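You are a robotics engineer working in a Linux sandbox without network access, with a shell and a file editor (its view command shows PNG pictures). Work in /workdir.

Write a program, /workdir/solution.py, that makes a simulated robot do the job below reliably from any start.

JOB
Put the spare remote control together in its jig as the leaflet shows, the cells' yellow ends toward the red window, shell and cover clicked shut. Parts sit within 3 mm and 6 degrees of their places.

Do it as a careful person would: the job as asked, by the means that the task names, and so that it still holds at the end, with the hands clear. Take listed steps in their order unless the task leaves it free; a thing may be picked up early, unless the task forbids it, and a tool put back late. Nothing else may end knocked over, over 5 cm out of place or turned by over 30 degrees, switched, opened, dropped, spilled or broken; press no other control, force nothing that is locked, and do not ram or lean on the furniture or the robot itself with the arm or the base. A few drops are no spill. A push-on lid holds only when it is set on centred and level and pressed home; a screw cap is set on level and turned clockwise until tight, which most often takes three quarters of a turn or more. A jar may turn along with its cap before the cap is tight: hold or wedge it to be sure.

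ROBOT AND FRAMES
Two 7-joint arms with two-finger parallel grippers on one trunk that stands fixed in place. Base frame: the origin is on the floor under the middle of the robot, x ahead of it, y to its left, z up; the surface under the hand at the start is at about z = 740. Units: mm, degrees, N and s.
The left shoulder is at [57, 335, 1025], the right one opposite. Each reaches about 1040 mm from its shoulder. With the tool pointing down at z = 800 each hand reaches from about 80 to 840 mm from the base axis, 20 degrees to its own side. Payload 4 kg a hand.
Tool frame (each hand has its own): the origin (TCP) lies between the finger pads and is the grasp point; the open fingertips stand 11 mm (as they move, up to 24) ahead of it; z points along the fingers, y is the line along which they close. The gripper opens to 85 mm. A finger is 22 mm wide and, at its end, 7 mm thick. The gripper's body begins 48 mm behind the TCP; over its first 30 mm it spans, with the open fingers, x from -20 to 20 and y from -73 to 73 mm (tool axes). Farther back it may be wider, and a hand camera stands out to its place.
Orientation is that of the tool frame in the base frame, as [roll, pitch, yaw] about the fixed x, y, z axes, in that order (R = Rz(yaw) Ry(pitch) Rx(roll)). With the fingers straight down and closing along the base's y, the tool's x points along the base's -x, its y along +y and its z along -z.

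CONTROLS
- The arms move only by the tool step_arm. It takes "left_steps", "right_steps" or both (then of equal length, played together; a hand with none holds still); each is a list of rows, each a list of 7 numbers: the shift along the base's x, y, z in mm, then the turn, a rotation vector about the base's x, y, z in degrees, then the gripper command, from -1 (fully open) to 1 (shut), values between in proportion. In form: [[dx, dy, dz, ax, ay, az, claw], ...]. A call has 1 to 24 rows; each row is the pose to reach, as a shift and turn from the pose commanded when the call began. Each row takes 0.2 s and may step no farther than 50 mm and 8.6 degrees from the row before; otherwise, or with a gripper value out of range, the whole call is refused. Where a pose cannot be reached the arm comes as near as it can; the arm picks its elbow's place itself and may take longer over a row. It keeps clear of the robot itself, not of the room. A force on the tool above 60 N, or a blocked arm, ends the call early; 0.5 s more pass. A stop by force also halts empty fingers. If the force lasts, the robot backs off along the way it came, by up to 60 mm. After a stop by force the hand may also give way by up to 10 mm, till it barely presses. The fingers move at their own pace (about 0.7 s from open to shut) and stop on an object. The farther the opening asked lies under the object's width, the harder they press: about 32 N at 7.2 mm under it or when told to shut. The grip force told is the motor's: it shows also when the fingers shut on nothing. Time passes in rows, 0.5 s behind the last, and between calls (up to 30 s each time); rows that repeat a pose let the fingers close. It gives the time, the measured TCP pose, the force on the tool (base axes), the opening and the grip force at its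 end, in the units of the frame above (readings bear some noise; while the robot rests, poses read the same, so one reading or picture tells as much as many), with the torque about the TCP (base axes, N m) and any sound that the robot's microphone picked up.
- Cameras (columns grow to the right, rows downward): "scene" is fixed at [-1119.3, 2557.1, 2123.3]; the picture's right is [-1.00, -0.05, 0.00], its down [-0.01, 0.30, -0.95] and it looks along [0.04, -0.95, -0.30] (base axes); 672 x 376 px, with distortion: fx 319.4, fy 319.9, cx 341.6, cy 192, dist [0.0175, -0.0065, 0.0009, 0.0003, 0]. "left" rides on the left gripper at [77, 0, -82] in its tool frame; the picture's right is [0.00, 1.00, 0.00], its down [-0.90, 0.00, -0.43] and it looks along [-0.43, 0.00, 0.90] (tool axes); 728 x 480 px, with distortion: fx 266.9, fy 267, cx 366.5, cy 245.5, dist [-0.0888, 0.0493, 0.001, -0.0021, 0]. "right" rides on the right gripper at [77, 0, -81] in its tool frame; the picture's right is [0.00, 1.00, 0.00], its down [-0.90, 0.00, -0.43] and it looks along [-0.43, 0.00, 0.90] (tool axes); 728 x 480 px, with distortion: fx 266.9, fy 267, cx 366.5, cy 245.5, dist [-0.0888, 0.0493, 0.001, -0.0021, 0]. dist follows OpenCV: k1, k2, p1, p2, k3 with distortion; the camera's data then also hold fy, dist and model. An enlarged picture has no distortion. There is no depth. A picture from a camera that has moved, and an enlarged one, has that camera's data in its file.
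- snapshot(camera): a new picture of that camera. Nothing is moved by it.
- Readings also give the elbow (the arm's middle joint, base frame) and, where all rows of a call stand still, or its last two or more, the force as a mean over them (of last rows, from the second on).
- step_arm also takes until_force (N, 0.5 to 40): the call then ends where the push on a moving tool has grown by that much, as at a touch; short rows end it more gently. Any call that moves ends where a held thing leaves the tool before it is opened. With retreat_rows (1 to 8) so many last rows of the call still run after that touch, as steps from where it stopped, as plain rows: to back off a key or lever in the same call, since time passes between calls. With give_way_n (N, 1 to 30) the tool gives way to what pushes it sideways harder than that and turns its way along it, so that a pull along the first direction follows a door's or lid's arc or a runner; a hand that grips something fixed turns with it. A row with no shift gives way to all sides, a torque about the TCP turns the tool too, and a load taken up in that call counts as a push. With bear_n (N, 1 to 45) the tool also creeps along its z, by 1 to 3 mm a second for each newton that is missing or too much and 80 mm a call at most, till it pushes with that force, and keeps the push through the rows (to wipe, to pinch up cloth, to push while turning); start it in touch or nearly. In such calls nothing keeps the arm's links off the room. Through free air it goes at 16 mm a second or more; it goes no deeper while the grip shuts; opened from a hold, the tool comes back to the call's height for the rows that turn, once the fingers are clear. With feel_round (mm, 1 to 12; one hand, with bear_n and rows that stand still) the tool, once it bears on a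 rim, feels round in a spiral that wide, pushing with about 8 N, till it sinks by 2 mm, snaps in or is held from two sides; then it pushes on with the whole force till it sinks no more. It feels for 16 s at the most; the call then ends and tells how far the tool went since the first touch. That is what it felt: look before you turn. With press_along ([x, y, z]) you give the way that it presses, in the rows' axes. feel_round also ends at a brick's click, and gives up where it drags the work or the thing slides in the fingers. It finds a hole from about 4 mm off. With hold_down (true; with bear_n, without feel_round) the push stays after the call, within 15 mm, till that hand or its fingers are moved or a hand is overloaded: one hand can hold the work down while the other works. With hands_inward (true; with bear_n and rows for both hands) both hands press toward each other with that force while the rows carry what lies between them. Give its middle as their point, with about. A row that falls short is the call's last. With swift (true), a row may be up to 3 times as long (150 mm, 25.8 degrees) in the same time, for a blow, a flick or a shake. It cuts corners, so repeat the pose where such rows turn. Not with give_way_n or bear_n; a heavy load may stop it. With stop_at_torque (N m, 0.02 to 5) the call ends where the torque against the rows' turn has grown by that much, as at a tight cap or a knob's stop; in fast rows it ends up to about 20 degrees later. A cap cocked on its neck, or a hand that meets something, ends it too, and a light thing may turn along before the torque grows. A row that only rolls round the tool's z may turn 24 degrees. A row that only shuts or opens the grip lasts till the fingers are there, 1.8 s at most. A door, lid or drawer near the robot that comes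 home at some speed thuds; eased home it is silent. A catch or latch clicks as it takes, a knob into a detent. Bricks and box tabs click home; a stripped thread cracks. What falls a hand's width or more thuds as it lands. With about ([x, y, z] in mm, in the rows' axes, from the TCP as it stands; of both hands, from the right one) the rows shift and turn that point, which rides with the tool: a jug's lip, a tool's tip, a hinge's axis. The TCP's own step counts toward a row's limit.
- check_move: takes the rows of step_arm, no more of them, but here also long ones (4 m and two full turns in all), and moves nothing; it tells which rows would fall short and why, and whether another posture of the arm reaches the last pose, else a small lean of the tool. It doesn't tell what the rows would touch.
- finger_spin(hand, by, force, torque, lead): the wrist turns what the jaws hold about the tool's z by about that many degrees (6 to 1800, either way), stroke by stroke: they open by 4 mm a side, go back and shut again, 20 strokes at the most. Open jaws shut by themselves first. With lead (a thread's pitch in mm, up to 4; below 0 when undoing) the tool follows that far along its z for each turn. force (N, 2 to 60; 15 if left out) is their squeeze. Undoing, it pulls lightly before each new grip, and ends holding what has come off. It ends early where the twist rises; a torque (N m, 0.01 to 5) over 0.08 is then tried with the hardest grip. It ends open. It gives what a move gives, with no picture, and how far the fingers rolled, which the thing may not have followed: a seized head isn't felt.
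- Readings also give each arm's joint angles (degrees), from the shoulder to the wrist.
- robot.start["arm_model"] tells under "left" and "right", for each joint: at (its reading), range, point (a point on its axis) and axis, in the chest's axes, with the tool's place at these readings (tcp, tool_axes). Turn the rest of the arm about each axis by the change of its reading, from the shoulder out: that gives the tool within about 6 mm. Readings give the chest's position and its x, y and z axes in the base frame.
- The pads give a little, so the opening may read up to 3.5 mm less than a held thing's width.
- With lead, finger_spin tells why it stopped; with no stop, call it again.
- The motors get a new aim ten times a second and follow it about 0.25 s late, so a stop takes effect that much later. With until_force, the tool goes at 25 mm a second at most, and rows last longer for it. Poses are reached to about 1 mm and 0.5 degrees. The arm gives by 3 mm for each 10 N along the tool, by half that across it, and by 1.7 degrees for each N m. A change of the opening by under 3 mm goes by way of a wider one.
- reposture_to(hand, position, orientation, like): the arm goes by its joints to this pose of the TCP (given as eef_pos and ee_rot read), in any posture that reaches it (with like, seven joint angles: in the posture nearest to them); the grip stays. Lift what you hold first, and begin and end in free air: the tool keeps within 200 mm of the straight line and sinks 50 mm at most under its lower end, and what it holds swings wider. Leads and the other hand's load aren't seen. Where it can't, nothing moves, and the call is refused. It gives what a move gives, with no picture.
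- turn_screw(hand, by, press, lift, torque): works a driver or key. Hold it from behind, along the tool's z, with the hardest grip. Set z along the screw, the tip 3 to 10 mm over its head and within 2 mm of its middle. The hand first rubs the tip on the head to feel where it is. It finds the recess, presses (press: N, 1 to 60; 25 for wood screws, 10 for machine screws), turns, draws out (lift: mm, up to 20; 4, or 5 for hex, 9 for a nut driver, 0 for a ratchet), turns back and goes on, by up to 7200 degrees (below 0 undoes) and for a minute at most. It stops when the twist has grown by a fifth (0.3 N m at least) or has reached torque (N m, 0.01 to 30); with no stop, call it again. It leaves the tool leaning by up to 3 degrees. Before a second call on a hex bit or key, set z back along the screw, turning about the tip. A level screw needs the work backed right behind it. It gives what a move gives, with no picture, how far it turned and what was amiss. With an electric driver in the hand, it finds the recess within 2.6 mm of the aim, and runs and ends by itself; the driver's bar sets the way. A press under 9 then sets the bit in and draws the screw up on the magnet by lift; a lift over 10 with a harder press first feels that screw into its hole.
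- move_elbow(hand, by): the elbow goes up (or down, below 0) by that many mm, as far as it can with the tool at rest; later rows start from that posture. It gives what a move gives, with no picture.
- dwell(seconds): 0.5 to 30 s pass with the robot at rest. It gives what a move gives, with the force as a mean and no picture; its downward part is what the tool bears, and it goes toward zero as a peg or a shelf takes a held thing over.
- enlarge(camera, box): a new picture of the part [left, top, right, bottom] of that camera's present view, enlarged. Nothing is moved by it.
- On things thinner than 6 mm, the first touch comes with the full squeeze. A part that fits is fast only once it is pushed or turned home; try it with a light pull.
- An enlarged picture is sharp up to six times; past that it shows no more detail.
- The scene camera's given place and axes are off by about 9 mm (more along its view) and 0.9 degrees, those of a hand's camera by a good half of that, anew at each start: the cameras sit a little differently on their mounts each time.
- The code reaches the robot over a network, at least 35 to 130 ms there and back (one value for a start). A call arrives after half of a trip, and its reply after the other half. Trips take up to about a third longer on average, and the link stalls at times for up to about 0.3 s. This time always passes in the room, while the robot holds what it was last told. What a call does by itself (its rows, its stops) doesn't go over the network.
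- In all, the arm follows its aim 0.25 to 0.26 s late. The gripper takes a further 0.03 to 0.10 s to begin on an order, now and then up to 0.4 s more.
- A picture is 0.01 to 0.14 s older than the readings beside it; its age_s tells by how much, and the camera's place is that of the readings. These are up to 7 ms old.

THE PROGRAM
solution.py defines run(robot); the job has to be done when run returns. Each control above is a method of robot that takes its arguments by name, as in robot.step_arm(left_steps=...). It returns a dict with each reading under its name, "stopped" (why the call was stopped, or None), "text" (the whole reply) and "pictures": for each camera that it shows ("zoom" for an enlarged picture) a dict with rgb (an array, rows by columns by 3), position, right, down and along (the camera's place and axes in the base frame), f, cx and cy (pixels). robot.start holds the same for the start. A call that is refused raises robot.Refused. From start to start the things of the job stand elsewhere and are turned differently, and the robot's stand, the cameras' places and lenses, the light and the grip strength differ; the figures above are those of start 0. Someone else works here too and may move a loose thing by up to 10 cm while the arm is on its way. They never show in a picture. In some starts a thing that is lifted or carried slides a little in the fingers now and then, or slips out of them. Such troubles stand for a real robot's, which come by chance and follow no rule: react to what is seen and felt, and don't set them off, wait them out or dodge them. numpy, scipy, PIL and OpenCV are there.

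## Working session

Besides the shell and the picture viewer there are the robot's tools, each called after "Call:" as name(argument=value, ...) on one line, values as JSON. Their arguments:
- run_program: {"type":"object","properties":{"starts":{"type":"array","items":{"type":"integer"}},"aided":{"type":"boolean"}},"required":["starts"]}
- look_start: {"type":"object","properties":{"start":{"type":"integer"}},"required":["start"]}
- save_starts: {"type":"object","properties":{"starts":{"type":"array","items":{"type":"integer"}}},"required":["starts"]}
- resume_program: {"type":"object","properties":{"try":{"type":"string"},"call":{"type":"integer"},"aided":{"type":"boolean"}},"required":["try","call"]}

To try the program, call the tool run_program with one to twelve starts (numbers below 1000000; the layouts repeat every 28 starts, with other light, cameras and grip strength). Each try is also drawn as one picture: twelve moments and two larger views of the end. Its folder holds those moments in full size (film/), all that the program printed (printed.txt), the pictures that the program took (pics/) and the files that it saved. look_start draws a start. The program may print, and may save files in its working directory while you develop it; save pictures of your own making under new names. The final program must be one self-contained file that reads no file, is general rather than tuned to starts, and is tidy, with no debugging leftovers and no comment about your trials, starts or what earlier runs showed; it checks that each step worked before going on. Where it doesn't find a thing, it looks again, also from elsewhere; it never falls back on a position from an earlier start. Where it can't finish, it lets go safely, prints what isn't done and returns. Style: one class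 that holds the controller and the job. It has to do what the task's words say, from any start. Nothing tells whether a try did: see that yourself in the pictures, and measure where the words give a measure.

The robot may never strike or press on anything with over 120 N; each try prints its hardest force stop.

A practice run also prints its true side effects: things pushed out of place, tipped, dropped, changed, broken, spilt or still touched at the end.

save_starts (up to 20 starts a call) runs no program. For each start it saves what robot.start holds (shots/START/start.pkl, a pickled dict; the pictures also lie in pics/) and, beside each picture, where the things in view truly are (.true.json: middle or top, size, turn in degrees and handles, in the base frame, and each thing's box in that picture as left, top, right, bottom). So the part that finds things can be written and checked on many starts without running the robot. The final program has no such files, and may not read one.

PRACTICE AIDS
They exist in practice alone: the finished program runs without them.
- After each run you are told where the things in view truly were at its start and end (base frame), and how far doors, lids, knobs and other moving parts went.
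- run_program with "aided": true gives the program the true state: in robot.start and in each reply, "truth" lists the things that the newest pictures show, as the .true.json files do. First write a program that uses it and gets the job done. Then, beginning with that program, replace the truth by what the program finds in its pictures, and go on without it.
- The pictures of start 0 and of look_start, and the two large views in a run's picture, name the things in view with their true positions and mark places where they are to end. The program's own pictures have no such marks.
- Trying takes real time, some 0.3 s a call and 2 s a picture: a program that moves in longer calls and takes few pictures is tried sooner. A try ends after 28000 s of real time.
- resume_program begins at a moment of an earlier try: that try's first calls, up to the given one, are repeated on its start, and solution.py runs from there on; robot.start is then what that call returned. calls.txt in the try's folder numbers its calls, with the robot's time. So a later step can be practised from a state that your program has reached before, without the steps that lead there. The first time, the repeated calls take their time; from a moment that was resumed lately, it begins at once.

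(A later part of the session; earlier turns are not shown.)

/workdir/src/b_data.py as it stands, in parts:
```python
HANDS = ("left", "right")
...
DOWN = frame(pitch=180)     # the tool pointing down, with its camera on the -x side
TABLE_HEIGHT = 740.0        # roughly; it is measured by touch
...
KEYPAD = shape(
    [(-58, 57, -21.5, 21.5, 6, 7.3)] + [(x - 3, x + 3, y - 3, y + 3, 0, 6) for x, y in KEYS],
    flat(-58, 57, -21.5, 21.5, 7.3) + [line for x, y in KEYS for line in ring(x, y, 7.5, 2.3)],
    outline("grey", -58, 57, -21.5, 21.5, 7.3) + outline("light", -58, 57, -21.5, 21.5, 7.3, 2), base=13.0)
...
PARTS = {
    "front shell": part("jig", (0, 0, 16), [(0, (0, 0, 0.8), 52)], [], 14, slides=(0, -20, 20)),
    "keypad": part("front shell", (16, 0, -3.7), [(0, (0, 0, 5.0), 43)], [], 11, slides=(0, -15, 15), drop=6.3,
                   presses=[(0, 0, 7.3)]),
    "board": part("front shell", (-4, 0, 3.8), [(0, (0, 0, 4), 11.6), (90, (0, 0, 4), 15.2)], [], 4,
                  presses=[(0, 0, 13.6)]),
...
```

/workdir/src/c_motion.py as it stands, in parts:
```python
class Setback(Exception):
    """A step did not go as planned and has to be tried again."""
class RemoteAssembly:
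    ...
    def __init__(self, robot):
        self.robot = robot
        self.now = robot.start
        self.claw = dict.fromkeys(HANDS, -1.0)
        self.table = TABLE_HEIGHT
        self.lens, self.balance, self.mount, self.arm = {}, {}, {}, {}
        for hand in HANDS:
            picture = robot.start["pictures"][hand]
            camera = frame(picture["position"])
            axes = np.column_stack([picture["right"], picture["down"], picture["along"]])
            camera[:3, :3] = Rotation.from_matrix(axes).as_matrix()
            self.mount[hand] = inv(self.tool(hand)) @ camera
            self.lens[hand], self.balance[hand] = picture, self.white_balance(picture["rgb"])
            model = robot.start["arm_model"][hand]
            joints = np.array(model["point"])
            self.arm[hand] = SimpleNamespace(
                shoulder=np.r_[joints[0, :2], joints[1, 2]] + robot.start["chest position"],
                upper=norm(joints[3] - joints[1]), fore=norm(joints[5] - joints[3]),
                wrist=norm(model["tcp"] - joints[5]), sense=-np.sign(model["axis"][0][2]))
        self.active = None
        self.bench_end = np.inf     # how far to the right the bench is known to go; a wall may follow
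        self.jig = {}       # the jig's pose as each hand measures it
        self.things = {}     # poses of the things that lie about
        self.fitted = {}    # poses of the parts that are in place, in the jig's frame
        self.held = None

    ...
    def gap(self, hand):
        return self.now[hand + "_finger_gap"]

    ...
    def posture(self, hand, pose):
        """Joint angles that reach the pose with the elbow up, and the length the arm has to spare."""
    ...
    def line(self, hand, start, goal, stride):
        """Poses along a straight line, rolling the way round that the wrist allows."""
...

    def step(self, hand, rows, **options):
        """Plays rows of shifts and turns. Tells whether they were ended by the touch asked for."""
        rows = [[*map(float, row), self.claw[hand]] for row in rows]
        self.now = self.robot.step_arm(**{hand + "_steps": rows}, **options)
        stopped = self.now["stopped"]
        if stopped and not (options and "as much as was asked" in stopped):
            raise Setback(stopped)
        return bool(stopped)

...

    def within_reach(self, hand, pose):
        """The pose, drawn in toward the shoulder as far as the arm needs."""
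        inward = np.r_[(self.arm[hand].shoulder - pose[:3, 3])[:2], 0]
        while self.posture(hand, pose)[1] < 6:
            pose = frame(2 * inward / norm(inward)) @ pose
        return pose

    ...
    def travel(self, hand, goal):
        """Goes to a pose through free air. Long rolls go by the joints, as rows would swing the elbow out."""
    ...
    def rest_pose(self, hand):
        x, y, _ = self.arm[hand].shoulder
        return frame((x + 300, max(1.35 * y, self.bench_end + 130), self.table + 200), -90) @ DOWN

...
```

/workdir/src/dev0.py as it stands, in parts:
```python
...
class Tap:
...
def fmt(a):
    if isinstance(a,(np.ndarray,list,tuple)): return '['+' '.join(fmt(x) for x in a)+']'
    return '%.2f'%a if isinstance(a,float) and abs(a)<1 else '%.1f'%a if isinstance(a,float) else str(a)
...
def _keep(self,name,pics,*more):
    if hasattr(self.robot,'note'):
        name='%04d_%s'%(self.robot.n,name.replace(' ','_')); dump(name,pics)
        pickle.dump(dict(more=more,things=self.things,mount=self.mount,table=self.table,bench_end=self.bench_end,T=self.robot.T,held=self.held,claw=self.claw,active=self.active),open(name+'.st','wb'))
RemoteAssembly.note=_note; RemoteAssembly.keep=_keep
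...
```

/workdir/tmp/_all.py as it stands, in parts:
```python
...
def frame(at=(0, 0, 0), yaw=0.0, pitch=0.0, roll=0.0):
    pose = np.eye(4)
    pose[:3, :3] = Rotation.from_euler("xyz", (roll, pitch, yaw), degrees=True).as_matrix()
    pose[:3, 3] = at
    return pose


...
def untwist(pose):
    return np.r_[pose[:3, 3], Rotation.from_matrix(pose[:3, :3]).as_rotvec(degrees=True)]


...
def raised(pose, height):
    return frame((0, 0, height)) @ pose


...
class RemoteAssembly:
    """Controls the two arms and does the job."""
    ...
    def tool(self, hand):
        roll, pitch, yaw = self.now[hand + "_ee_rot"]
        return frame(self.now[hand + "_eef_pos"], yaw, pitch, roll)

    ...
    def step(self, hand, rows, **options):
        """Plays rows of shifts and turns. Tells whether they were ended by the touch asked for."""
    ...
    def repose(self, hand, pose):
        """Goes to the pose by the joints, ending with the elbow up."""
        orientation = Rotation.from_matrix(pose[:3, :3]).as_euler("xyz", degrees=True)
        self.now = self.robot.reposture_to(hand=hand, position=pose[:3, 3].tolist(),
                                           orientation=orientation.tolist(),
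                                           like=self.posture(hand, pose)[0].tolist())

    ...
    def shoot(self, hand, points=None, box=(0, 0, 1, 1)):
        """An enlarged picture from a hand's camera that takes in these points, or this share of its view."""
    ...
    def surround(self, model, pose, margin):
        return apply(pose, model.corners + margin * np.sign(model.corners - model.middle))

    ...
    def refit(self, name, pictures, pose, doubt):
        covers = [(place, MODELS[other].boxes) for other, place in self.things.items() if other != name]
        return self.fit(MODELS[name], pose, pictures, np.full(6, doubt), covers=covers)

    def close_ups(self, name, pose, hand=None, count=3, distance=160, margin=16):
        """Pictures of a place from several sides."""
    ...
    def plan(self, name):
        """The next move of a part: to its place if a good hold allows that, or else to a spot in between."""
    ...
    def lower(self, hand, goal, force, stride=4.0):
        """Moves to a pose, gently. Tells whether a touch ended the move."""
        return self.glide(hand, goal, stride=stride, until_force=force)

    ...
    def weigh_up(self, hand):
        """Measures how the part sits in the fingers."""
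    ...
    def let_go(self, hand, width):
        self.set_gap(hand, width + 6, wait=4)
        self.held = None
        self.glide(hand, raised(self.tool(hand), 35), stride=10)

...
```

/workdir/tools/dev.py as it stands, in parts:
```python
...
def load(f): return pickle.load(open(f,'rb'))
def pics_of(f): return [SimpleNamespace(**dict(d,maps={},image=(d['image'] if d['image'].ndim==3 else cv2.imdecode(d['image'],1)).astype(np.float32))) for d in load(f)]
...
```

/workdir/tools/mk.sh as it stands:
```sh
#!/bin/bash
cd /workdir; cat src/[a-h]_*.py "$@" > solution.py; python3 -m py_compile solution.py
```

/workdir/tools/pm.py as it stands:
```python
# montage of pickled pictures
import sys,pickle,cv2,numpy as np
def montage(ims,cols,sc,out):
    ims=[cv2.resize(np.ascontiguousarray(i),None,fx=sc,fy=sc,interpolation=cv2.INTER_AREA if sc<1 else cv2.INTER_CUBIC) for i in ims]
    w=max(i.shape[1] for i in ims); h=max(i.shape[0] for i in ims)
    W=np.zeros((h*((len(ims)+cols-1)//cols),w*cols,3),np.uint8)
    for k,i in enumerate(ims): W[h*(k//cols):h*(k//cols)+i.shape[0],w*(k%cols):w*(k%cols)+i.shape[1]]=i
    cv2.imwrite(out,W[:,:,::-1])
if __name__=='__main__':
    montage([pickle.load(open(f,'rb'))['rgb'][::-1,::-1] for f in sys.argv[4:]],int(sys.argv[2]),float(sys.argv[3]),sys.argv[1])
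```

Call:
run_program(starts=[1,9,13,24], aided=true)

```text
start 1: the program ran to its end; ended at 929 s after 485 calls; force stops 0; side effects: none; picture: runs/015_start1/film.png
truly, at the start (base frame, mm): front shell middle [540.0, 330.0, 757.0], turned -90.0 degrees; rubber keypad middle [620.0, 314.0, 757.0], turned -90.0 degrees; green circuit board middle [760.0, 391.0, 751.0], turned -60.0 degrees; red window middle [545.0, -265.0, 755.0], turned -90.0 degrees; spring contact middle [503.0, -132.0, 752.0], turned -109.0 degrees; back shell middle [741.0, -305.0, 755.0], turned 65.0 degrees; battery cell middle [437.0, -21.0, 747.0], turned 104.0 degrees; battery cell middle [714.0, -51.0, 747.0], turned 17.0 degrees; battery cover middle [569.0, -119.0, 749.0], turned 83.0 degrees; remote jig middle [580.0, 50.0, 755.0], turned -90.0 degrees; battery mat middle [620.0, -230.0, 753.0], turned -90.0 degrees; keypad mat middle [620.0, 330.0, 746.0], turned -90.0 degrees
truly, at the end (base frame, mm): front shell middle [580.0, 50.0, 760.0], turned -90.0 degrees; rubber keypad middle [562.0, 38.0, 763.0], turned -89.0 degrees; green circuit board middle [581.0, 57.0, 773.0], turned -89.0 degrees; red window middle [580.0, -35.0, 769.0], turned -90.0 degrees; spring contact middle [581.0, 133.0, 776.0], turned -90.0 degrees; back shell middle [581.0, 49.0, 778.0], turned -90.0 degrees; battery cell middle [590.0, 105.0, 776.0], turned -90.0 degrees; battery cell middle [571.0, 105.0, 777.0], turned -90.0 degrees; battery cover middle [581.0, 109.0, 783.0], turned -90.0 degrees; remote jig middle [580.0, 50.0, 755.0], turned -90.0 degrees; keypad mat middle [603.0, 330.0, 746.0], turned -90.0 degrees; remote leaflet middle [869.0, 35.0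, 873.0], turned -91.0 degrees; battery mat middle [620.0, -230.0, 753.0], turned -90.0 degrees
929.0

start 9: the program ran to its end; ended at 224 s after 112 calls; force stops 0; side effects: none; picture: runs/015_start9/film.png
truly, at the start (base frame, mm): front shell middle [528.0, 259.0, 757.0], turned -89.0 degrees; rubber keypad middle [609.0, 245.0, 757.0], turned -89.0 degrees; green circuit board middle [688.0, 262.0, 760.0], turned -89.0 degrees; red window middle [557.0, -329.0, 755.0], turned -87.0 degrees; spring contact middle [702.0, -82.0, 747.0], turned 8.0 degrees; back shell middle [783.0, -297.0, 754.0], turned 180.0 degrees; battery cell middle [645.0, -251.0, 752.0], turned 178.0 degrees; battery cell middle [680.0, 22.0, 747.0], turned -172.0 degrees; battery cover middle [634.0, -400.0, 750.0], turned -92.0 degrees; battery mat middle [630.0, -289.0, 753.0], turned -87.0 degrees; keypad mat middle [608.0, 261.0, 746.0], turned -89.0 degrees; remote jig middle [580.0, 0.0, 755.0], turned -90.0 degrees
truly, at the end (base frame, mm): front shell middle [580.0, 0.0, 760.0], turned -90.0 degrees; rubber keypad middle [609.0, 245.0, 757.0], turned -89.0 degrees; green circuit board middle [688.0, 262.0, 760.0], turned -89.0 degrees; red window middle [557.0, -329.0, 755.0], turned -87.0 degrees; spring contact middle [702.0, -82.0, 747.0], turned 8.0 degrees; back shell middle [783.0, -297.0, 754.0], turned 180.0 degrees; battery cell middle [645.0, -251.0, 752.0], turned 178.0 degrees; battery cell middle [680.0, 22.0, 747.0], turned -172.0 degrees; battery cover middle [634.0, -400.0, 750.0], turned -92.0 degrees; keypad mat middle [608.0, 261.0, 746.0], turned -89.0 degrees; remote jig middle [580.0, 0.0, 755.0], turned -90.0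 degrees; remote leaflet middle [875.0, 0.0, 873.0], turned -90.0 degrees; battery mat middle [630.0, -289.0, 753.0], turned -87.0 degrees
keypad FAILED stopped in row 3 (left hand): the held thing left the tool; the commanded pose is now the measured one
223.7

start 13: the program ran to its end; ended at 247 s after 122 calls; force stops 0; side effects: none; picture: runs/015_start13/film.png
truly, at the start (base frame, mm): front shell middle [540.0, 230.0, 757.0], turned -90.0 degrees; rubber keypad middle [620.0, 214.0, 757.0], turned -90.0 degrees; green circuit board middle [762.0, 282.0, 751.0], turned 122.0 degrees; red window middle [545.0, -350.0, 755.0], turned -90.0 degrees; spring contact middle [476.0, -52.0, 747.0], turned 23.0 degrees; back shell middle [699.0, -315.0, 759.0], turned -90.0 degrees; battery cell middle [414.0, -362.0, 747.0], turned 146.0 degrees; battery cell middle [715.0, 17.0, 747.0], turned 14.0 degrees; battery cover middle [630.0, -290.0, 749.0], turned -85.0 degrees; keypad mat middle [620.0, 230.0, 746.0], turned -90.0 degrees; battery mat middle [619.0, -315.0, 753.0], turned -90.0 degrees; remote jig middle [580.0, -50.0, 755.0], turned -90.0 degrees
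truly, at the end (base frame, mm): front shell middle [580.0, -50.0, 760.0], turned -90.0 degrees; rubber keypad middle [620.0, 214.0, 757.0], turned -90.0 degrees; green circuit board middle [762.0, 282.0, 751.0], turned 122.0 degrees; red window middle [545.0, -350.0, 755.0], turned -90.0 degrees; spring contact middle [476.0, -52.0, 747.0], turned 23.0 degrees; back shell middle [699.0, -315.0, 759.0], turned -90.0 degrees; battery cell middle [414.0, -362.0, 747.0], turned 146.0 degrees; battery cell middle [715.0, 17.0, 747.0], turned 14.0 degrees; battery cover middle [630.0, -290.0, 749.0], turned -85.0 degrees; keypad mat middle [620.0, 230.0, 746.0], turned -90.0 degrees; remote jig middle [580.0, -50.0, 755.0], turned -90.0 degrees; battery mat middle [619.0, -315.0, 753.0], turned -90.0 degrees; remote leaflet middle [877.0, -44.0, 873.0], turned -90.0 degrees
keypad FAILED stopped in row 3 (left hand): the held thing left the tool; the commanded pose is now the measured one
246.7

start 24: the program ran to its end; ended at 232 s after 116 calls; force stops 1, the hardest at 60 N; side effects: rc keypad is still touched; picture: runs/015_start24/film.png
truly, at the start (base frame, mm): front shell middle [520.0, 314.0, 757.0], turned -89.0 degrees; rubber keypad middle [600.0, 300.0, 757.0], turned -89.0 degrees; green circuit board middle [659.0, 405.0, 752.0], turned -3.0 degrees; red window middle [525.0, -279.0, 755.0], turned -89.0 degrees; spring contact middle [645.0, -103.0, 747.0], turned -89.0 degrees; back shell middle [645.0, -213.0, 758.0], turned -175.0 degrees; battery cell middle [687.0, -48.0, 747.0], turned 143.0 degrees; battery cell middle [646.0, -404.0, 747.0], turned 140.0 degrees; battery cover middle [458.0, -207.0, 747.0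], turned -177.0 degrees; keypad mat middle [600.0, 316.0, 746.0], turned -89.0 degrees; remote jig middle [580.0, 50.0, 755.0], turned -90.0 degrees; battery mat middle [600.0, -243.0, 753.0], turned -89.0 degrees
truly, at the end (base frame, mm): front shell middle [581.0, 49.0, 760.0], turned -90.0 degrees; rubber keypad middle [584.0, 52.0, 818.0], turned -93.0 degrees; green circuit board middle [665.0, 405.0, 752.0], turned -3.0 degrees; red window middle [525.0, -279.0, 755.0], turned -89.0 degrees; spring contact middle [645.0, -103.0, 747.0], turned -89.0 degrees; back shell middle [645.0, -213.0, 758.0], turned -175.0 degrees; battery cell middle [687.0, -48.0, 747.0], turned 143.0 degrees; battery cell middle [646.0, -404.0, 747.0], turned 140.0 degrees; battery cover middle [458.0, -207.0, 747.0], turned -177.0 degrees; remote jig middle [580.0, 50.0, 755.0], turned -90.0 degrees; remote leaflet middle [863.0, 77.0, 873.0], turned -91.0 degrees; battery mat middle [600.0, -243.0, 753.0], turned -89.0 degrees; keypad mat middle [607.0, 316.0, 746.0], turned -89.0 degrees
keypad FAILED stopped in row 1 (left hand): the force on the tool passed its limit at 60 N (the readings are from after the stop); the commanded pose is now the measured one
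232.4
```

```bash
cd /workdir/runs && cat 015_start1/notes.txt; for s in 9 24; do echo; grep -A40 "## seen keypad" 015_start$s/log.txt | cut -c1-230; done
```

```text
36 cal right 0.7932879 [0.15 0.09 0.00 -0.00 -0.00 0.09]
54 cal left 0.9105103 [0.17 -0.04 0.00 0.01 0.01 -0.04]
63 seen front shell 1.2 0.9313277 [0.12 -0.00 0.27 -0.06 0.00]
63 plan front shell left 0.00 52 68 True
69 hover front shell [-0.35 -0.09 0.22 0.11 0.16 -0.03] 0.94442487
75 grip front shell [0.22 0.06 -0.68 0.04 -0.06 0.14] 51.9
77 held front shell [-0.06 0.03 0.18 0.15 0.15 -0.02] 0.8831522 51.9
79 held front shell [-0.06 0.01 0.05 0.05 -0.00 -0.01] 0.8069123 51.9
84 down front shell False [-0.05 0.38 0.85 0.14 0.10 -0.15] [0.20 0.20 2.8]
91 set front shell [-0.06 0.35 0.64 -0.09 0.03 -0.24] 0.93886817 truth [-0.04 -0.17 -0.35 -0.04 0.00]
100 seen keypad 1.3 0.8986486 [-0.01 0.26 -0.42 -0.08 0.00]
100 plan keypad left 0.00 43 59 True
106 hover keypad [-0.21 -0.16 0.59 -0.04 -0.12 0.00] 0.9825175
112 grip keypad [-0.54 4.2 -8.5 -0.59 0.27 0.02] 7.5
114 held keypad [-0.79 -0.13 -0.74 0.09 -6.5 0.83] 0.21877709 7.5
116 held keypad [2.9 0.30 -3.5 -0.09 -0.95 0.06] 0.46054518 7.5
121 down keypad False [-0.31 0.79 7.2 0.42 0.18 0.24] [-0.10 -0.40 2.2]
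128 set keypad [-0.31 2.0 1.2 -0.45 -2.0 0.30] 0.20356686 truth [18.2 -2.6 -6.1 -0.28 0.00]
131 press keypad 3 5.7 [-0.40 -0.10 1.2]
132 press keypad 8.0 5.7 [0.30 -0.20 0.90]
138 set keypad [-0.26 1.8 -0.42 -0.54 -1.6 0.66] 0.18316756 truth [18.2 -2.6 -6.1 -0.28 0.00]
147 seen board 0.91 0.8946814 [-0.49 0.36 -0.46 -0.30 3.0]
147 plan board left 0.00 11.6 27.6 True
153 hover board [0.20 0.11 0.38 -0.08 -0.28 -0.14] 0.96363634
159 grip board [-0.50 -0.51 -0.14 -0.05 0.29 -0.02] 12.0
161 held board [0.20 -0.55 0.39 -0.07 -0.26 -0.24] 0.8852459 12.0
163 held board [0.21 -0.06 0.00 0.00 0.15 -0.09] 0.9156231 12.0
168 down board True [-0.56 -0.52 6.4 -0.22 0.01 -0.07] [1.0 0.20 -0.40]
175 set board [-0.31 -0.16 3.0 -0.14 -2.8 -0.49] 0.5091981 truth [0.33 -1.1 -6.4 -0.28 0.00]
178 press board 3 5.9 [-0.50 -0.60 0.30]
179 press board 8.0 5.9 [0.60 -0.10 -0.20]
185 set board [-0.27 0.30 0.25 2.0 -0.05 0.17] 0.5649126 truth [0.33 -1.1 -6.4 -0.28 0.00]
196 seen window 0.94 0.6814173 [0.40 -0.38 0.09 0.19 0.00]
196 plan window right 0.00 4.8 20.8 True
202 hover window [-0.22 0.42 0.13 0.01 1.2 -0.14] 0.6468631
208 grip window [-0.21 0.85 0.27 0.13 -0.34 0.00] 5.3
210 held window [0.88 -0.13 0.87 -1.2 -0.05 -0.90] 0.59535027 5.3
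212 held window [0.12 0.26 0.32 -0.29 -0.41 0.08] 0.82758623 5.3
217 down window False [-0.11 0.35 0.80 0.03 -0.07 0.37] [0.20 -0.90 4.2]
225 set window [-0.10 -0.33 1.7 0.96 -0.12 0.70] 0.501358 truth [0.90 -1.1 -0.20 -1.3 0.00]
227 press window 3 -0.51 [-0.20 -0.40 0.80]
228 press window 8.0 -0.29 [-0.80 -0.30 1.0]
235 set window [-0.61 -0.62 0.38 0.23 -0.60 0.80] 0.82450116 truth [0.90 -1.1 -0.20 -0.28 0.00]
244 seen back shell 0.85 0.84760606 [0.09 0.43 0.15 -0.19 0.00]
244 plan back shell right 5.0 52 68 True
250 hover back shell [-0.27 0.05 0.13 0.25 0.10 -0.15] 0.8274318
256 grip back shell [-0.85 0.19 -0.48 0.28 -0.06 -0.41] 52.5
258 held back shell [0.88 0.20 -0.14 0.29 0.35 0.19] 0.84145224 52.5
262 held back shell [-0.02 0.03 -0.04 0.23 -0.22 0.01] 0.8916766 51.9
267 down back shell True [0.19 0.72 5.1 0.14 0.18 0.13] [0.00 0.30 0.60]
274 set back shell [-0.56 0.36 4.9 1.0 0.22 0.07] 0.84495604 truth [0.31 -1.1 -5.1 -0.28 0.00]
277 press back shell 3 3.9 [-0.10 0.30 0.50]
278 press back shell 35.0 2.6 [-8.5 -8.9 31.5]
281 press back shell 3 2.0 [-0.20 0.20 0.50]
282 press back shell 35.0 1.8 [-0.50 -1.3 2.4]
288 set back shell [-0.86 0.00 4.2 -0.44 1.8 0.78] 0.8022273 truth [0.31 -1.1 -4.1 -0.28 3.0]
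297 seen spring 0.91 0.73715276 [0.40 1.1 0.05 -0.02 0.00]
297 plan spring right 0.00 4.9 20.9 True
303 hover spring [-0.08 0.03 -0.04 -0.06 -0.03 0.10] 0.70422536
309 grip spring [-0.52 -0.50 0.67 -0.12 -0.09 -0.02] 5.5
311 held spring [-0.03 0.60 0.37 0.50 0.25 -0.05] 0.7222222 5.5
313 held spring [0.05 -0.33 0.09 -1.7 -0.12 0.04] 0.592326 5.3
318 down spring True [0.83 1.3 11.0 0.02 0.01 0.27] [0.00 0.00 0.80]
327 set spring [1.9 0.50 4.3 -0.79 0.38 -0.81] 0.5435226 truth [-1.4 3.0 -5.0 -0.50 0.00]
336 seen first cell 0.92 0.79805624 [-0.04 -0.30 0.72 0.37 0.00]
336 plan first cell right 0.00 14 30 True
345 hover first cell [-0.08 0.24 -0.13 -0.01 0.03 0.40] 0.72429854
351 grip first cell [0.27 -0.34 0.55 -0.04 0.22 0.47] 13.6
353 held first cell [-0.02 0.02 -0.68 0.00 -0.82 -0.05] 0.51724136 13.6
357 held first cell [-0.10 -0.08 0.75 -0.00 1.8 -0.29] 0.85086536 13.6
362 down first cell True [-0.52 0.47 16.7 0.27 0.32 0.23] [0.10 -0.30 1.6]
371 set first cell [-0.43 0.64 2.8 -0.00 -0.68 0.17] 0.40968683 truth [151.6 129.3 25.3 166.5 2.0]
373 press first cell 3 12.1 [-0.40 0.40 1.1]
374 press first cell 8.0 11.9 [-0.50 0.30 1.1]
380 set first cell [0.11 0.86 2.7 -0.01 -0.52 -0.99] 0.3850613 truth [151.6 129.3 25.3 166.5 2.0]
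389 seen second cell 0.94 0.7738287 [-0.39 -0.76 0.21 0.12 0.00]
389 plan second cell right 0.00 14 30 True
397 hover second cell [-0.20 0.18 -0.03 0.00 -0.59 0.12] 0.9067655
403 grip second cell [0.14 -0.36 0.04 0.09 -0.25 0.12] 13.6
405 held second cell [0.21 0.08 0.36 -0.01 -0.02 0.20] 0.79310346 13.6
409 held second cell [0.64 0.06 0.87 -0.00 -1.1 -0.03] 0.8366676 13.6
414 down second cell True [-0.04 0.10 16.4 0.10 0.26 -0.01] [-0.60 -0.40 1.5]
423 set second cell [-0.64 -0.21 2.0 0.01 -0.12 1.0] 0.3366731 truth [-0.97 1.1 -10.7 0.50 17.0]
426 press second cell 3 11.8 [-0.10 -0.20 0.80]
427 press second cell 8.0 11.8 [-0.10 0.10 0.90]
433 set second cell [0.56 0.46 4.5 0.00 -0.81 -0.52] 0.3674405 truth [0.03 1.1 -10.7 -0.50 19.0]
444 seen cover 1.0 0.73731786 [-0.24 -0.63 0.11 -0.11 0.00]
444 plan cover right 0.00 52 68 True
450 hover cover [-0.04 0.15 0.36 1.0 -0.19 0.07] 0.8531486
456 grip cover [0.09 -0.25 -0.48 -0.07 0.15 0.39] 52.1
458 held cover [0.08 0.03 0.20 0.79 1.9 -0.86] 0.9091818 52.1
462 held cover [-0.32 -0.09 -0.01 0.47 -0.22 0.20] 0.9158373 52.1
467 down cover True [-0.98 -1.2 5.9 0.19 0.07 -0.19] [-0.30 -0.20 1.3]
476 set cover [-1.6 -0.08 0.76 -0.90 0.18 -0.25] 0.41319868 truth [1.8 -0.26 -6.9 0.50 5.0]
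478 press cover 3 5.7 [0.00 -0.20 0.40]
479 press cover 35.0 1.6 [-6.9 3.4 33.7]
485 set cover [1.9 0.52 3.5 -4.4 -0.14 -0.17] 0.8874894 truth [-1.2 1.7 -3.9 0.50 2.0]

## seen keypad 1.2 0.9290541 [-0.33 0.26 -0.17 -0.00 0.00]
## plan keypad left 0.00 43 59 True
100 t211 repo l 0 P 605.7 249.7 823.3 R 180.0 0.2 91.1 g 84.9 F -1 -0 0 J 8 45 -0 81 0 53 -99 E 355 292 1318  
101 t212 step l 1 P 608.5 244.3 815.4 R 180.0 -0.3 91.4 g 58.9 F -1 -1 0 J 9 46 0 81 0 53 -100 E 363 287 1314  
102 t213 step l 1 P 608.5 244.5 815.4 R 180.0 0.2 91.0 g 58.9 F 0 -0 1 J 8 46 -0 81 0 53 -100 E 363 293 1316  
103 t214 step l 1 P 608.8 245.8 815.5 R -179.5 0.2 91.0 g 58.9 F 0 0 -1 J 8 47 -0 80 0 54 -100 E 362 294 1312  
104 t215 step l 1 P 608.3 244.3 815.6 R 179.9 -0.3 90.9 g 58.9 F 0 -1 0 J 9 46 0 81 0 53 -100 E 362 288 1316  
105 enlarge
## hover keypad [-0.42 -0.02 0.23 -0.06 -0.09 -0.05] 1.0
106 t217 step l 8 P 608.7 245.8 782.8 R -179.9 0.2 91.0 g 58.9 F -0 -0 0 J 8 49 0 82 -0 49 -99 E 379 286 1300 {'until_force': 6} 
107 t218 step l 1 P 608.9 244.3 784.7 R 180.0 0.2 91.0 g 58.9 F -1 1 -0 J 9 49 0 82 -0 49 -100 E 375 286 1300  
108 t219 step l 1 P 608.8 244.5 784.6 R 180.0 0.2 91.0 g 58.9 F -0 0 2 J 9 49 0 82 -0 49 -99 E 374 289 1302  
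109 t219 step l 1 P 608.9 244.2 784.6 R -180.0 -0.3 90.9 g 58.9 F -0 0 0 J 9 49 0 82 0 49 -100 E 375 284 1300  
110 t220 step l 3 P 609.0 245.5 780.6 R -179.5 0.1 91.0 g 58.9 F 0 -1 1 J 8 50 0 81 -0 49 -99 E 378 289 1300 {'until_force': 6} 
111 t223 step l 5 P 610.0 245.3 784.2 R -179.9 0.2 91.0 g 0.1 F -0 1 6 J 8 49 0 82 -0 49 -99 E 376 289 1299  
## grip keypad [0.50 1.3 -3.8 0.03 -0.16 -0.00] 0.10
112 t224 step l 4 P 609.4 245.4 791.8 R -179.8 0.2 91.0 g 0.1 F 0 -0 2 J 9 49 0 81 -0 50 -99 E 374 289 1301  stopped in row 3 (left hand): the held thing left the tool; the comman

## seen keypad 1.2 0.9211712 [0.27 -0.23 0.61 0.09 0.00]
## plan keypad left 0.00 43 59 True
98 t214 repo l 0 P 602.1 315.9 819.7 R -180.0 0.2 92.7 g 85.3 F 1 -0 -0 J 2 45 2 84 -2 52 -92 E 354 324 1324  
99 t216 step l 1 P 600.1 299.2 816.7 R -180.0 -0.2 91.4 g 59.3 F -0 0 0 J 5 45 2 84 -2 51 -93 E 356 310 1322  
100 t216 step l 1 P 600.9 299.8 816.5 R 179.5 0.2 91.0 g 59.3 F 0 1 0 J 4 45 2 85 -2 50 -92 E 356 316 1324  
101 t217 step l 1 P 599.8 299.1 816.5 R 179.6 0.1 91.0 g 59.3 F 1 1 0 J 4 44 2 85 -2 50 -93 E 356 316 1325  
102 t218 step l 1 P 599.7 299.1 815.2 R -179.9 0.1 91.0 g 59.3 F 0 0 -1 J 4 45 2 84 -2 51 -93 E 355 311 1324  
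103 enlarge
## hover keypad [-0.48 -0.11 -0.21 -0.10 0.12 0.04] 1.0
104 t221 step l 8 P 600.1 298.7 786.5 R 179.8 -0.2 91.4 g 59.3 F -0 0 0 J 5 47 2 86 -2 47 -93 E 369 309 1311 {'until_force': 6} 
105 t222 step l 1 P 600.0 299.8 784.6 R 179.8 -0.2 90.9 g 59.3 F -0 0 0 J 4 48 2 86 -2 47 -92 E 371 309 1310  
106 t222 step l 1 P 599.5 298.9 785.5 R 179.6 0.2 91.2 g 59.3 F 0 1 0 J 4 47 2 86 -2 46 -92 E 371 314 1309  
107 t223 step l 1 P 599.8 298.9 784.5 R 179.6 0.2 91.2 g 59.3 F -0 0 -1 J 4 47 2 86 -2 46 -92 E 371 314 1309  
108 t224 step l 2 P 601.1 299.7 781.3 R 179.6 0.2 91.2 g 59.3 F -1 -1 -0 J 4 48 2 86 -2 46 -92 E 369 311 1308 {'until_force': 6} 
109 t226 step l 5 P 602.1 298.9 793.2 R -179.6 -0.3 90.7 g 15.6 F -4 0 20 J 5 47 2 84 -2 49 -92 E 370 309 1311  
## grip keypad [-0.41 2.0 -12.0 0.67 0.32 0.39] 15.6
110 t228 step l 4 P 600.7 299.0 816.6 R -180.0 -0.3 90.9 g 7.5 F -0 0 -0 J 4 45 1 84 -1 51 -93 E 357 314 1322  
111 enlarge
## held keypad [-3.4 -0.67 1.9 0.31 -3.2 0.09] 0.24953039 7.5
112 t230 step l 6 P 583.2 36.7 820.5 R -179.7 -0.5 89.7 g 7.5 F 0 0 2 J 30 52 2 68 -1 61 -118 E 350 170 1287  
113 enlarge
## held keypad [1.5 0.55 -2.8 0.04 4.9 0.22] 0.3285697 7.5
114 t231 step l 1 P 583.5 35.8 819.8 R -179.5 -1.2 89.4 g 7.5 F -2 5 22 J 31 52 2 67 -1 62 -118 E 350 167 1283  
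115 t231 step l 1 P 584.1 35.2 819.8 R -179.6 -1.5 89.8 g 7.5 F -5 10 38 J 31 52 3 67 -1 62 -119 E 350 163 1284  
116 t232 step l 1 P 583.8 28.7 815.5 R -179.0 0.0 89.6 g 7.5 F -0 -0 2 J 30 53 2 67 -2 62 -118 E 350 163 1279  stopped in row 1 (left hand): the force on the tool passed its limit a
```

```bash
cd /workdir && cat > src/dev2.py <<'E'
def run(robot):
    c=RemoteAssembly(robot); h='left'
    P=frame((580,200,900),-90)@DOWN
    c.repose(h,P); print('repose',untwist(c.tool(h)@inv(P))[3:].round(2),(c.tool(h)-P)[:3,3].round(2))
    def series(name,row,n,**k):
        out=[]; T0=c.tool(h)
        for i in range(n):
            c.step(h,[row],**k); T=c.tool(h); out.append(np.r_[(T-T0)[:3,3],untwist(T@inv(T0))[3:]])
        print(name,row,k)
        for j in range(6):
            a=np.array(out)[:,j]
            if abs(a).max()>0.25: print('  ','xyzabc'[j],' '.join('%.1f'%v for v in a))
    series('y',[0,.25,0,0,0,0],16); series('y',[0,-.25,0,0,0,0],12)
    series('x',[.25,0,0,0,0,0],16); series('z',[0,0,-.25,0,0,0],16)
    series('a',[0,0,0,.1,0,0],16)
    series('y',[0,.25,0,0,0,0],10,until_force=5)
    series('y',[0,.25,0,0,0,0],10,give_way_n=5)
    out=[]
    for i in range(14):
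        Q=frame((0.25*i,0.25*i,0))@P; c.repose(h,Q); T=c.tool(h); out.append(np.r_[(T-Q)[:3,3],untwist(T@inv(Q))[3:]])
    print(np.array(out).T.round(1))
    print(c.now['text'])
E
tools/mk.sh src/dev0.py src/dev2.py
cat > tmp/a.py <<'E'
exec(open('tools/dev.py').read())
ims=[pics_of(f)[0].image for f in sorted(glob.glob('runs/015_start24/*held_keypad.pkl')+glob.glob('runs/015_start1/*held_keypad.pkl'))]
montage([(255*np.clip(i/200,0,1)**.6).astype(np.uint8) for i in ims],2,0.8,'tmp/a.png')
E
python3 tmp/a.py
```

```text
(no output)
```

Call:
run_program(starts=[1], aided=true)

```text
start 1: the program ran to its end; ended at 98 s after 111 calls; force stops 0; side effects: none; picture: runs/016_start1/film.png
truly, at the start (base frame, mm): front shell middle [540.0, 330.0, 757.0], turned -90.0 degrees; rubber keypad middle [620.0, 314.0, 757.0], turned -90.0 degrees; green circuit board middle [760.0, 391.0, 751.0], turned -60.0 degrees; red window middle [545.0, -265.0, 755.0], turned -90.0 degrees; spring contact middle [503.0, -132.0, 752.0], turned -109.0 degrees; back shell middle [741.0, -305.0, 755.0], turned 65.0 degrees; battery cell middle [437.0, -21.0, 747.0], turned 104.0 degrees; battery cell middle [714.0, -51.0, 747.0], turned 17.0 degrees; battery cover middle [569.0, -119.0, 749.0], turned 83.0 degrees; remote jig middle [580.0, 50.0, 755.0], turned -90.0 degrees; battery mat middle [620.0, -230.0, 753.0], turned -90.0 degrees; keypad mat middle [620.0, 330.0, 746.0], turned -90.0 degrees
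truly, at the end (base frame, mm): front shell middle [540.0, 330.0, 757.0], turned -90.0 degrees; rubber keypad middle [620.0, 314.0, 757.0], turned -90.0 degrees; green circuit board middle [760.0, 391.0, 751.0], turned -60.0 degrees; red window middle [545.0, -265.0, 755.0], turned -90.0 degrees; spring contact middle [503.0, -132.0, 752.0], turned -109.0 degrees; back shell middle [741.0, -305.0, 755.0], turned 65.0 degrees; battery cell middle [437.0, -21.0, 747.0], turned 104.0 degrees; battery cell middle [714.0, -51.0, 747.0], turned 17.0 degrees; battery cover middle [569.0, -119.0, 749.0], turned 83.0 degrees; keypad mat middle [620.0, 330.0, 746.0], turned -90.0 degrees; remote jig middle [580.0, 50.0, 755.0], turned -90.0 degrees; remote leaflet middle [869.0, 35.0, 873.0], turned -91.0 degrees; battery mat middle [620.0, -230.0, 753.0], turned -90.0 degrees
9 0.8 0.8 1.0 1.0 -0.4 -0.3 -0.4
   y 0.1 0.0 0.5 0.4 0.5 0.5 0.4 1.5 1.4 1.4 1.4 2.3 2.2 2.2 2.2 3.4
   z 0.1 0.1 0.0 -0.1 0.0 0.0 0.0 -0.3 -0.1 -0.2 -0.2 -0.1 0.0 -0.1 -0.1 -0.4
y [0, -0.25, 0, 0, 0, 0] {}
   x 1.2 1.3 1.2 1.3 1.3 1.3 1.3 1.3 1.4 1.3 1.4 0.8
   y 0.0 -1.1 -1.0 -1.0 -1.0 -1.0 -2.0 -1.9 -3.1 -3.0 -3.0 -3.1
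   z 0.3 0.2 0.0 0.1 0.1 0.1 0.4 0.4 0.5 0.3 0.4 0.4
x [0.25, 0, 0, 0, 0, 0] {}
   x 0.0 0.0 0.0 1.0 1.2 1.0 1.0 1.0 2.0 1.9 1.9 1.9 1.9 2.7 2.5 3.4
   y 0.0 0.0 0.0 0.2 0.2 0.2 0.2 0.2 0.5 0.4 0.5 0.5 0.5 0.4 0.2 0.7
   z -0.3 -0.2 -0.2 -0.1 0.7 -0.3 -0.2 -0.1 0.0 0.0 0.1 0.1 0.1 0.0 0.3 0.0
z [0, 0, -0.25, 0, 0, 0] {}
   x 0.0 -0.8 -0.7 -0.7 -0.7 -0.7 -0.7 -0.6 -0.5 -0.5 -0.6 -0.7 -0.7 -0.7 -0.6 -0.5
   y -0.1 -0.3 -0.3 -0.3 -0.3 -0.3 -0.3 -0.6 -0.6 -0.6 -0.3 -1.7 -1.5 -1.5 -0.1 -0.3
   z -0.1 -1.3 -1.0 -1.0 -1.1 -1.0 -1.0 -2.1 -2.0 -2.0 -3.1 -2.9 -3.1 -3.0 -3.2 -3.1
a [0, 0, 0, 0.1, 0, 0] {}
   x -0.1 0.9 0.8 0.9 0.0 0.2 0.2 0.2 0.2 0.2 0.2 0.3 0.2 0.2 0.2 0.2
   z -0.1 0.1 0.0 0.1 -0.6 -0.5 -0.4 -0.6 -0.5 -0.5 -0.5 -0.4 -0.5 -0.4 -0.4 -0.5
   a -0.0 0.5 0.5 0.5 0.5 0.5 1.0 1.0 1.0 1.0 1.0 1.5 1.5 1.5 1.5 1.5
y [0, 0.25, 0, 0, 0, 0] {'until_force': 5}
   y 0.1 0.1 0.9 0.8 0.8 0.8 0.8 0.8 0.8 2.1
y [0, 0.25, 0, 0, 0, 0] {'give_way_n': 5}
   x 0.0 0.0 -0.2 -0.1 -0.1 -0.1 -0.1 -0.3 -0.3 -0.3
   y -0.1 -0.1 0.9 0.8 0.8 0.8 0.8 2.0 1.9 1.9
[[ 0.3 -0.  -0.2  0.2 -0.1 -0.4 -0.6  0.5  0.2 -0.  -0.3  0.1 -0.1 -0.4]
 [ 0.  -0.2 -0.5  0.4  0.1 -0.2 -0.4  0.6  0.1 -0.2 -0.4 -0.2  0.5  0.1]
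 [ 0.2 -0.2 -0.1  0.  -0.1  0.   0.  -0.1 -0.2 -0.1 -0.1  0.3 -0.1  0.1]
 [ 0.  -0.  -0.  -0.  -0.  -0.  -0.  -0.  -0.  -0.  -0.  -0.  -0.   0. ]
 [-0.   0.1  0.1  0.1  0.1  0.1  0.1  0.1  0.1  0.1  0.1  0.1  0.1 -0. ]
 [ 0.2  0.2  0.2  0.3  0.2  0.2  0.2  0.3  0.2  0.2  0.2  0.2  0.2  0.2]]
time_s: 98.1
left_eef_pos: [582.9, 203.3, 900.1]
left_ee_rot: [180.0, 0.0, 90.2]
left_force: [0.4, -0.3, -0.4]
left_wrist_torque: [0.02, -0.03, -0.05]
left_finger_gap: 85.3
left_finger_force: 0.0
left_joint angles: [14.3, 38.1, 1.4, 79.6, -0.9, 62.4, -103.0]
left_elbow: [313.8, 272.2, 1356.2]
right_eef_pos: [446.0, -112.2, 1034.4]
right_ee_rot: [180.0, 0.0, 180.0]
right_force: [0.6, 0.4, 0.4]
right_wrist_torque: [0.02, 0.0, 0.01]
right_finger_gap: 85.5
right_finger_force: 0.1
right_joint angles: [7.0, 22.6, -32.9, 84.3, 12.4, 76.7, 139.2]
right_elbow: [218.2, -317.3, 1416.0]
chest position: [0.0, -0.1, 1025.1]
chest axes: [[1.0, 0.0, 0.0], [0.0, 1.0, 0.0], [0.0, 0.0, 1.0]]
```

View /workdir/tmp/a.png

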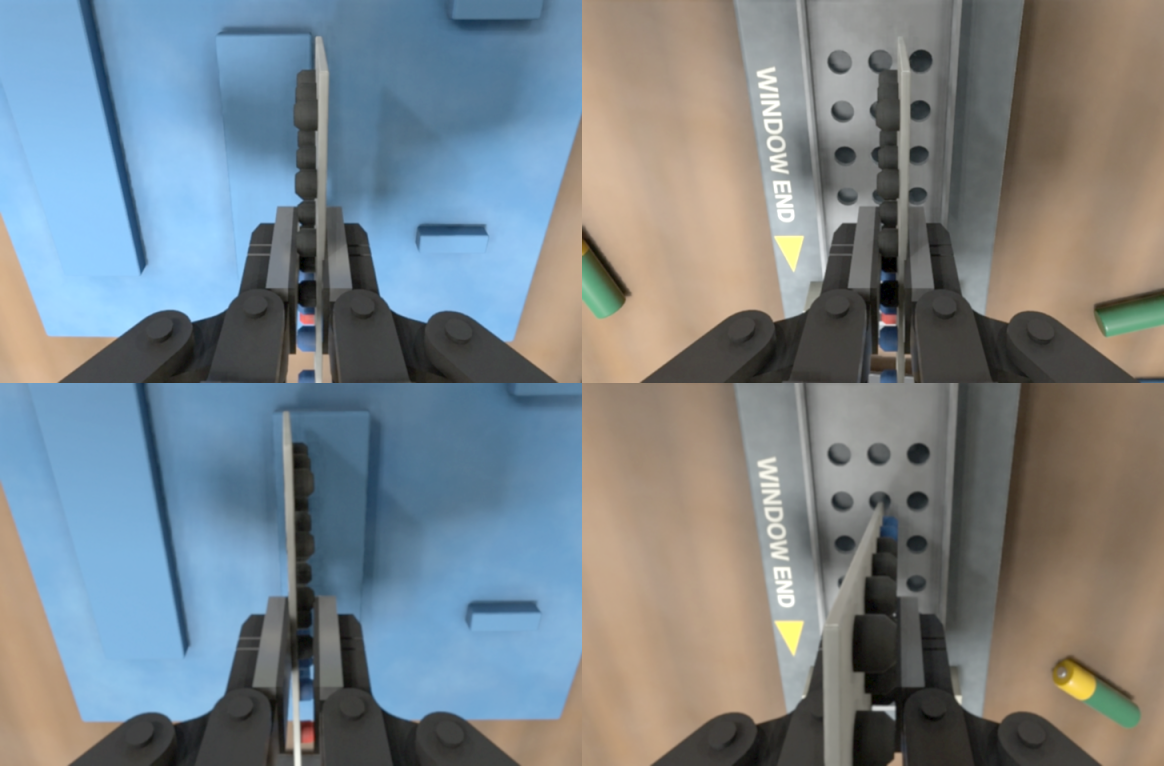

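```bash
cd /workdir && python3 - <<'E'
s=open('src/c_motion.py').read()
a=s.index("    def step(self"); b=s.index("    def within_reach")
s=s[:a]+'''    def step(self, hand, poses, **options):
        """Plays these poses as rows. Tells whether they were ended by the touch asked for."""
        aim = self.aim[hand]
        rows = [[*(pose - aim)[:3, 3].tolist(), *untwist(pose @ inv(aim))[3:].tolist(), self.claw[hand]]
                for pose in poses]
        self.now = self.robot.step_arm(**{hand + "_steps": rows}, **options)
        stopped = self.now["stopped"]
        self.aim[hand] = self.tool(hand) if stopped else poses[-1]
        if stopped and not (options and "as much as was asked" in stopped):
            raise Setback(stopped)
        return bool(stopped)

    def glide(self, hand, *goals, stride=45.0, **options):
        """Moves through these poses in straight lines. The arm's aim is in whole millimetres."""
        poses = [self.aim[hand]]
        for goal in goals:
            if norm(untwist(inv(poses[-1]) @ goal)) > 2.5 or len(goals) == 1:
                poses += self.line(hand, poses[-1], frame(np.round(goal[:3, 3]) - goal[:3, 3]) @ goal, stride)
        return any(self.step(hand, poses[first:first + 24], **options) for first in range(1, len(poses), 24))

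    def repose(self, hand, pose):
        """Goes to the pose by the joints, ending with the elbow up."""
        pose = frame(np.round(pose[:3, 3]) - pose[:3, 3]) @ pose
        orientation = Rotation.from_matrix(pose[:3, :3]).as_euler("xyz", degrees=True)
        self.now = self.robot.reposture_to(hand=hand, position=pose[:3, 3].tolist(),
                                           orientation=orientation.tolist(),
                                           like=self.posture(hand, pose)[0].tolist())
        self.aim[hand] = self.tool(hand) if self.now["stopped"] else pose
        if self.now["stopped"]:
            raise Setback(self.now["stopped"])

    def set_gap(self, hand, gap, wait=3):
        self.claw[hand] = float(np.clip(1 - gap / 42.5, -1, 1))
        if wait:
            self.step(hand, [self.aim[hand]] * wait)

'''+s[b:]
s=s.replace("        self.table = TABLE_HEIGHT\n","        self.aim = {hand: self.tool(hand) for hand in HANDS}    # the poses last commanded\n        self.table = TABLE_HEIGHT\n")
open('src/c_motion.py','w').write(s)
E
cat > tools/state.py <<'E'
# usage: state.py run_no tag  -> python literal with saved states, keyed by the start's left hand position
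import sys,glob,pickle,base64,zlib,numpy as np
out={}
for run in sys.argv[2:]:
  for D in glob.glob(f'/workdir/runs/{run}_start*/'):
    s=int(D.split('start')[1][:-1]); fs=sorted(glob.glob(D+f'*_{sys.argv[1]}.st'))
    if not fs: continue
    st=pickle.load(open(fs[0],'rb'))
    out[s]={k:st[k] for k in('things','mount','table','bench_end')}
print('STATES=pickle.loads(__import__("zlib").decompress(__import__("base64").b64decode(%r)))'%base64.b64encode(zlib.compress(pickle.dumps(out))))
print('''def restore(c):
    P=np.array([t['centre'] for t in c.robot.start['truth']])
    st=min(STATES.values(),key=lambda st:sum(norm(P[:,:2]-p[:2,3],axis=1).min() for p in st['things'].values()))
    for k,v in st.items(): setattr(c,k,v)
    for h in ('right','left'): c.repose(h,c.rest_pose(h))
''')
E
python3 tools/state.py close_front_shell 015 > tmp/states.py
cat > src/dev2.py <<'E'
def run(robot):
    robot=Tap(robot); c=RemoteAssembly(robot); restore(c); n='keypad'; h='left'; model=KEYPAD
    pics=c.close_ups(n,c.things[n],count=2); c.things[n]=P=c.refit(n,pics,c.things[n],2).pose
    for tz,under in ((1,2),(3,2),(3,4),(4,2),(4.8,2),(4,4),(1,8),(3,8)):
        PARTS[n].grips[0].at[2]=tz
        m=c.plan(n); tool=P@m.hold.pose
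        c.set_gap(h,53,0); c.travel(h,raised(tool,20)); c.lower(h,tool,6); g0=c.gap(h)
        e=(c.tool(h)-tool)[:3,3]
        c.set_gap(h,43-under,5); g1=c.gap(h),c.now[h+'_finger_force']; dz=(c.tool(h)-tool)[2,3]
        c.held=SimpleNamespace(name=n,hand=h,pose=inv(c.tool(h))@P); c.things.pop(n)
        try:
            c.glide(h,raised(tool,30),stride=10); c.glide(h,frame((-100,0,30))@tool); c.glide(h,raised(tool,30)); c.now=robot.dwell(seconds=10); T=c.tool(h)@c.held.pose; c.weigh_up(h)
            print(tz,under,fmt([g0,e,g1,dz,c.gap(h),untwist(inv(T)@c.tool(h)@c.held.pose)]))
            if c.gap(h)<35: break
            c.lower(h,raised(P,0)@inv(c.held.pose),4); c.let_go(h,43); c.things[n]=P
            c.things[n]=P=c.refit(n,[c.shoot(h,c.surround(model,P,8))],P,1).pose
        except Setback as x: print(tz,under,fmt([g0,e,g1,dz]),str(x)[:70]); break
E
tools/mk.sh src/dev0.py tmp/states.py src/dev2.py
```

```text
(no output)
```

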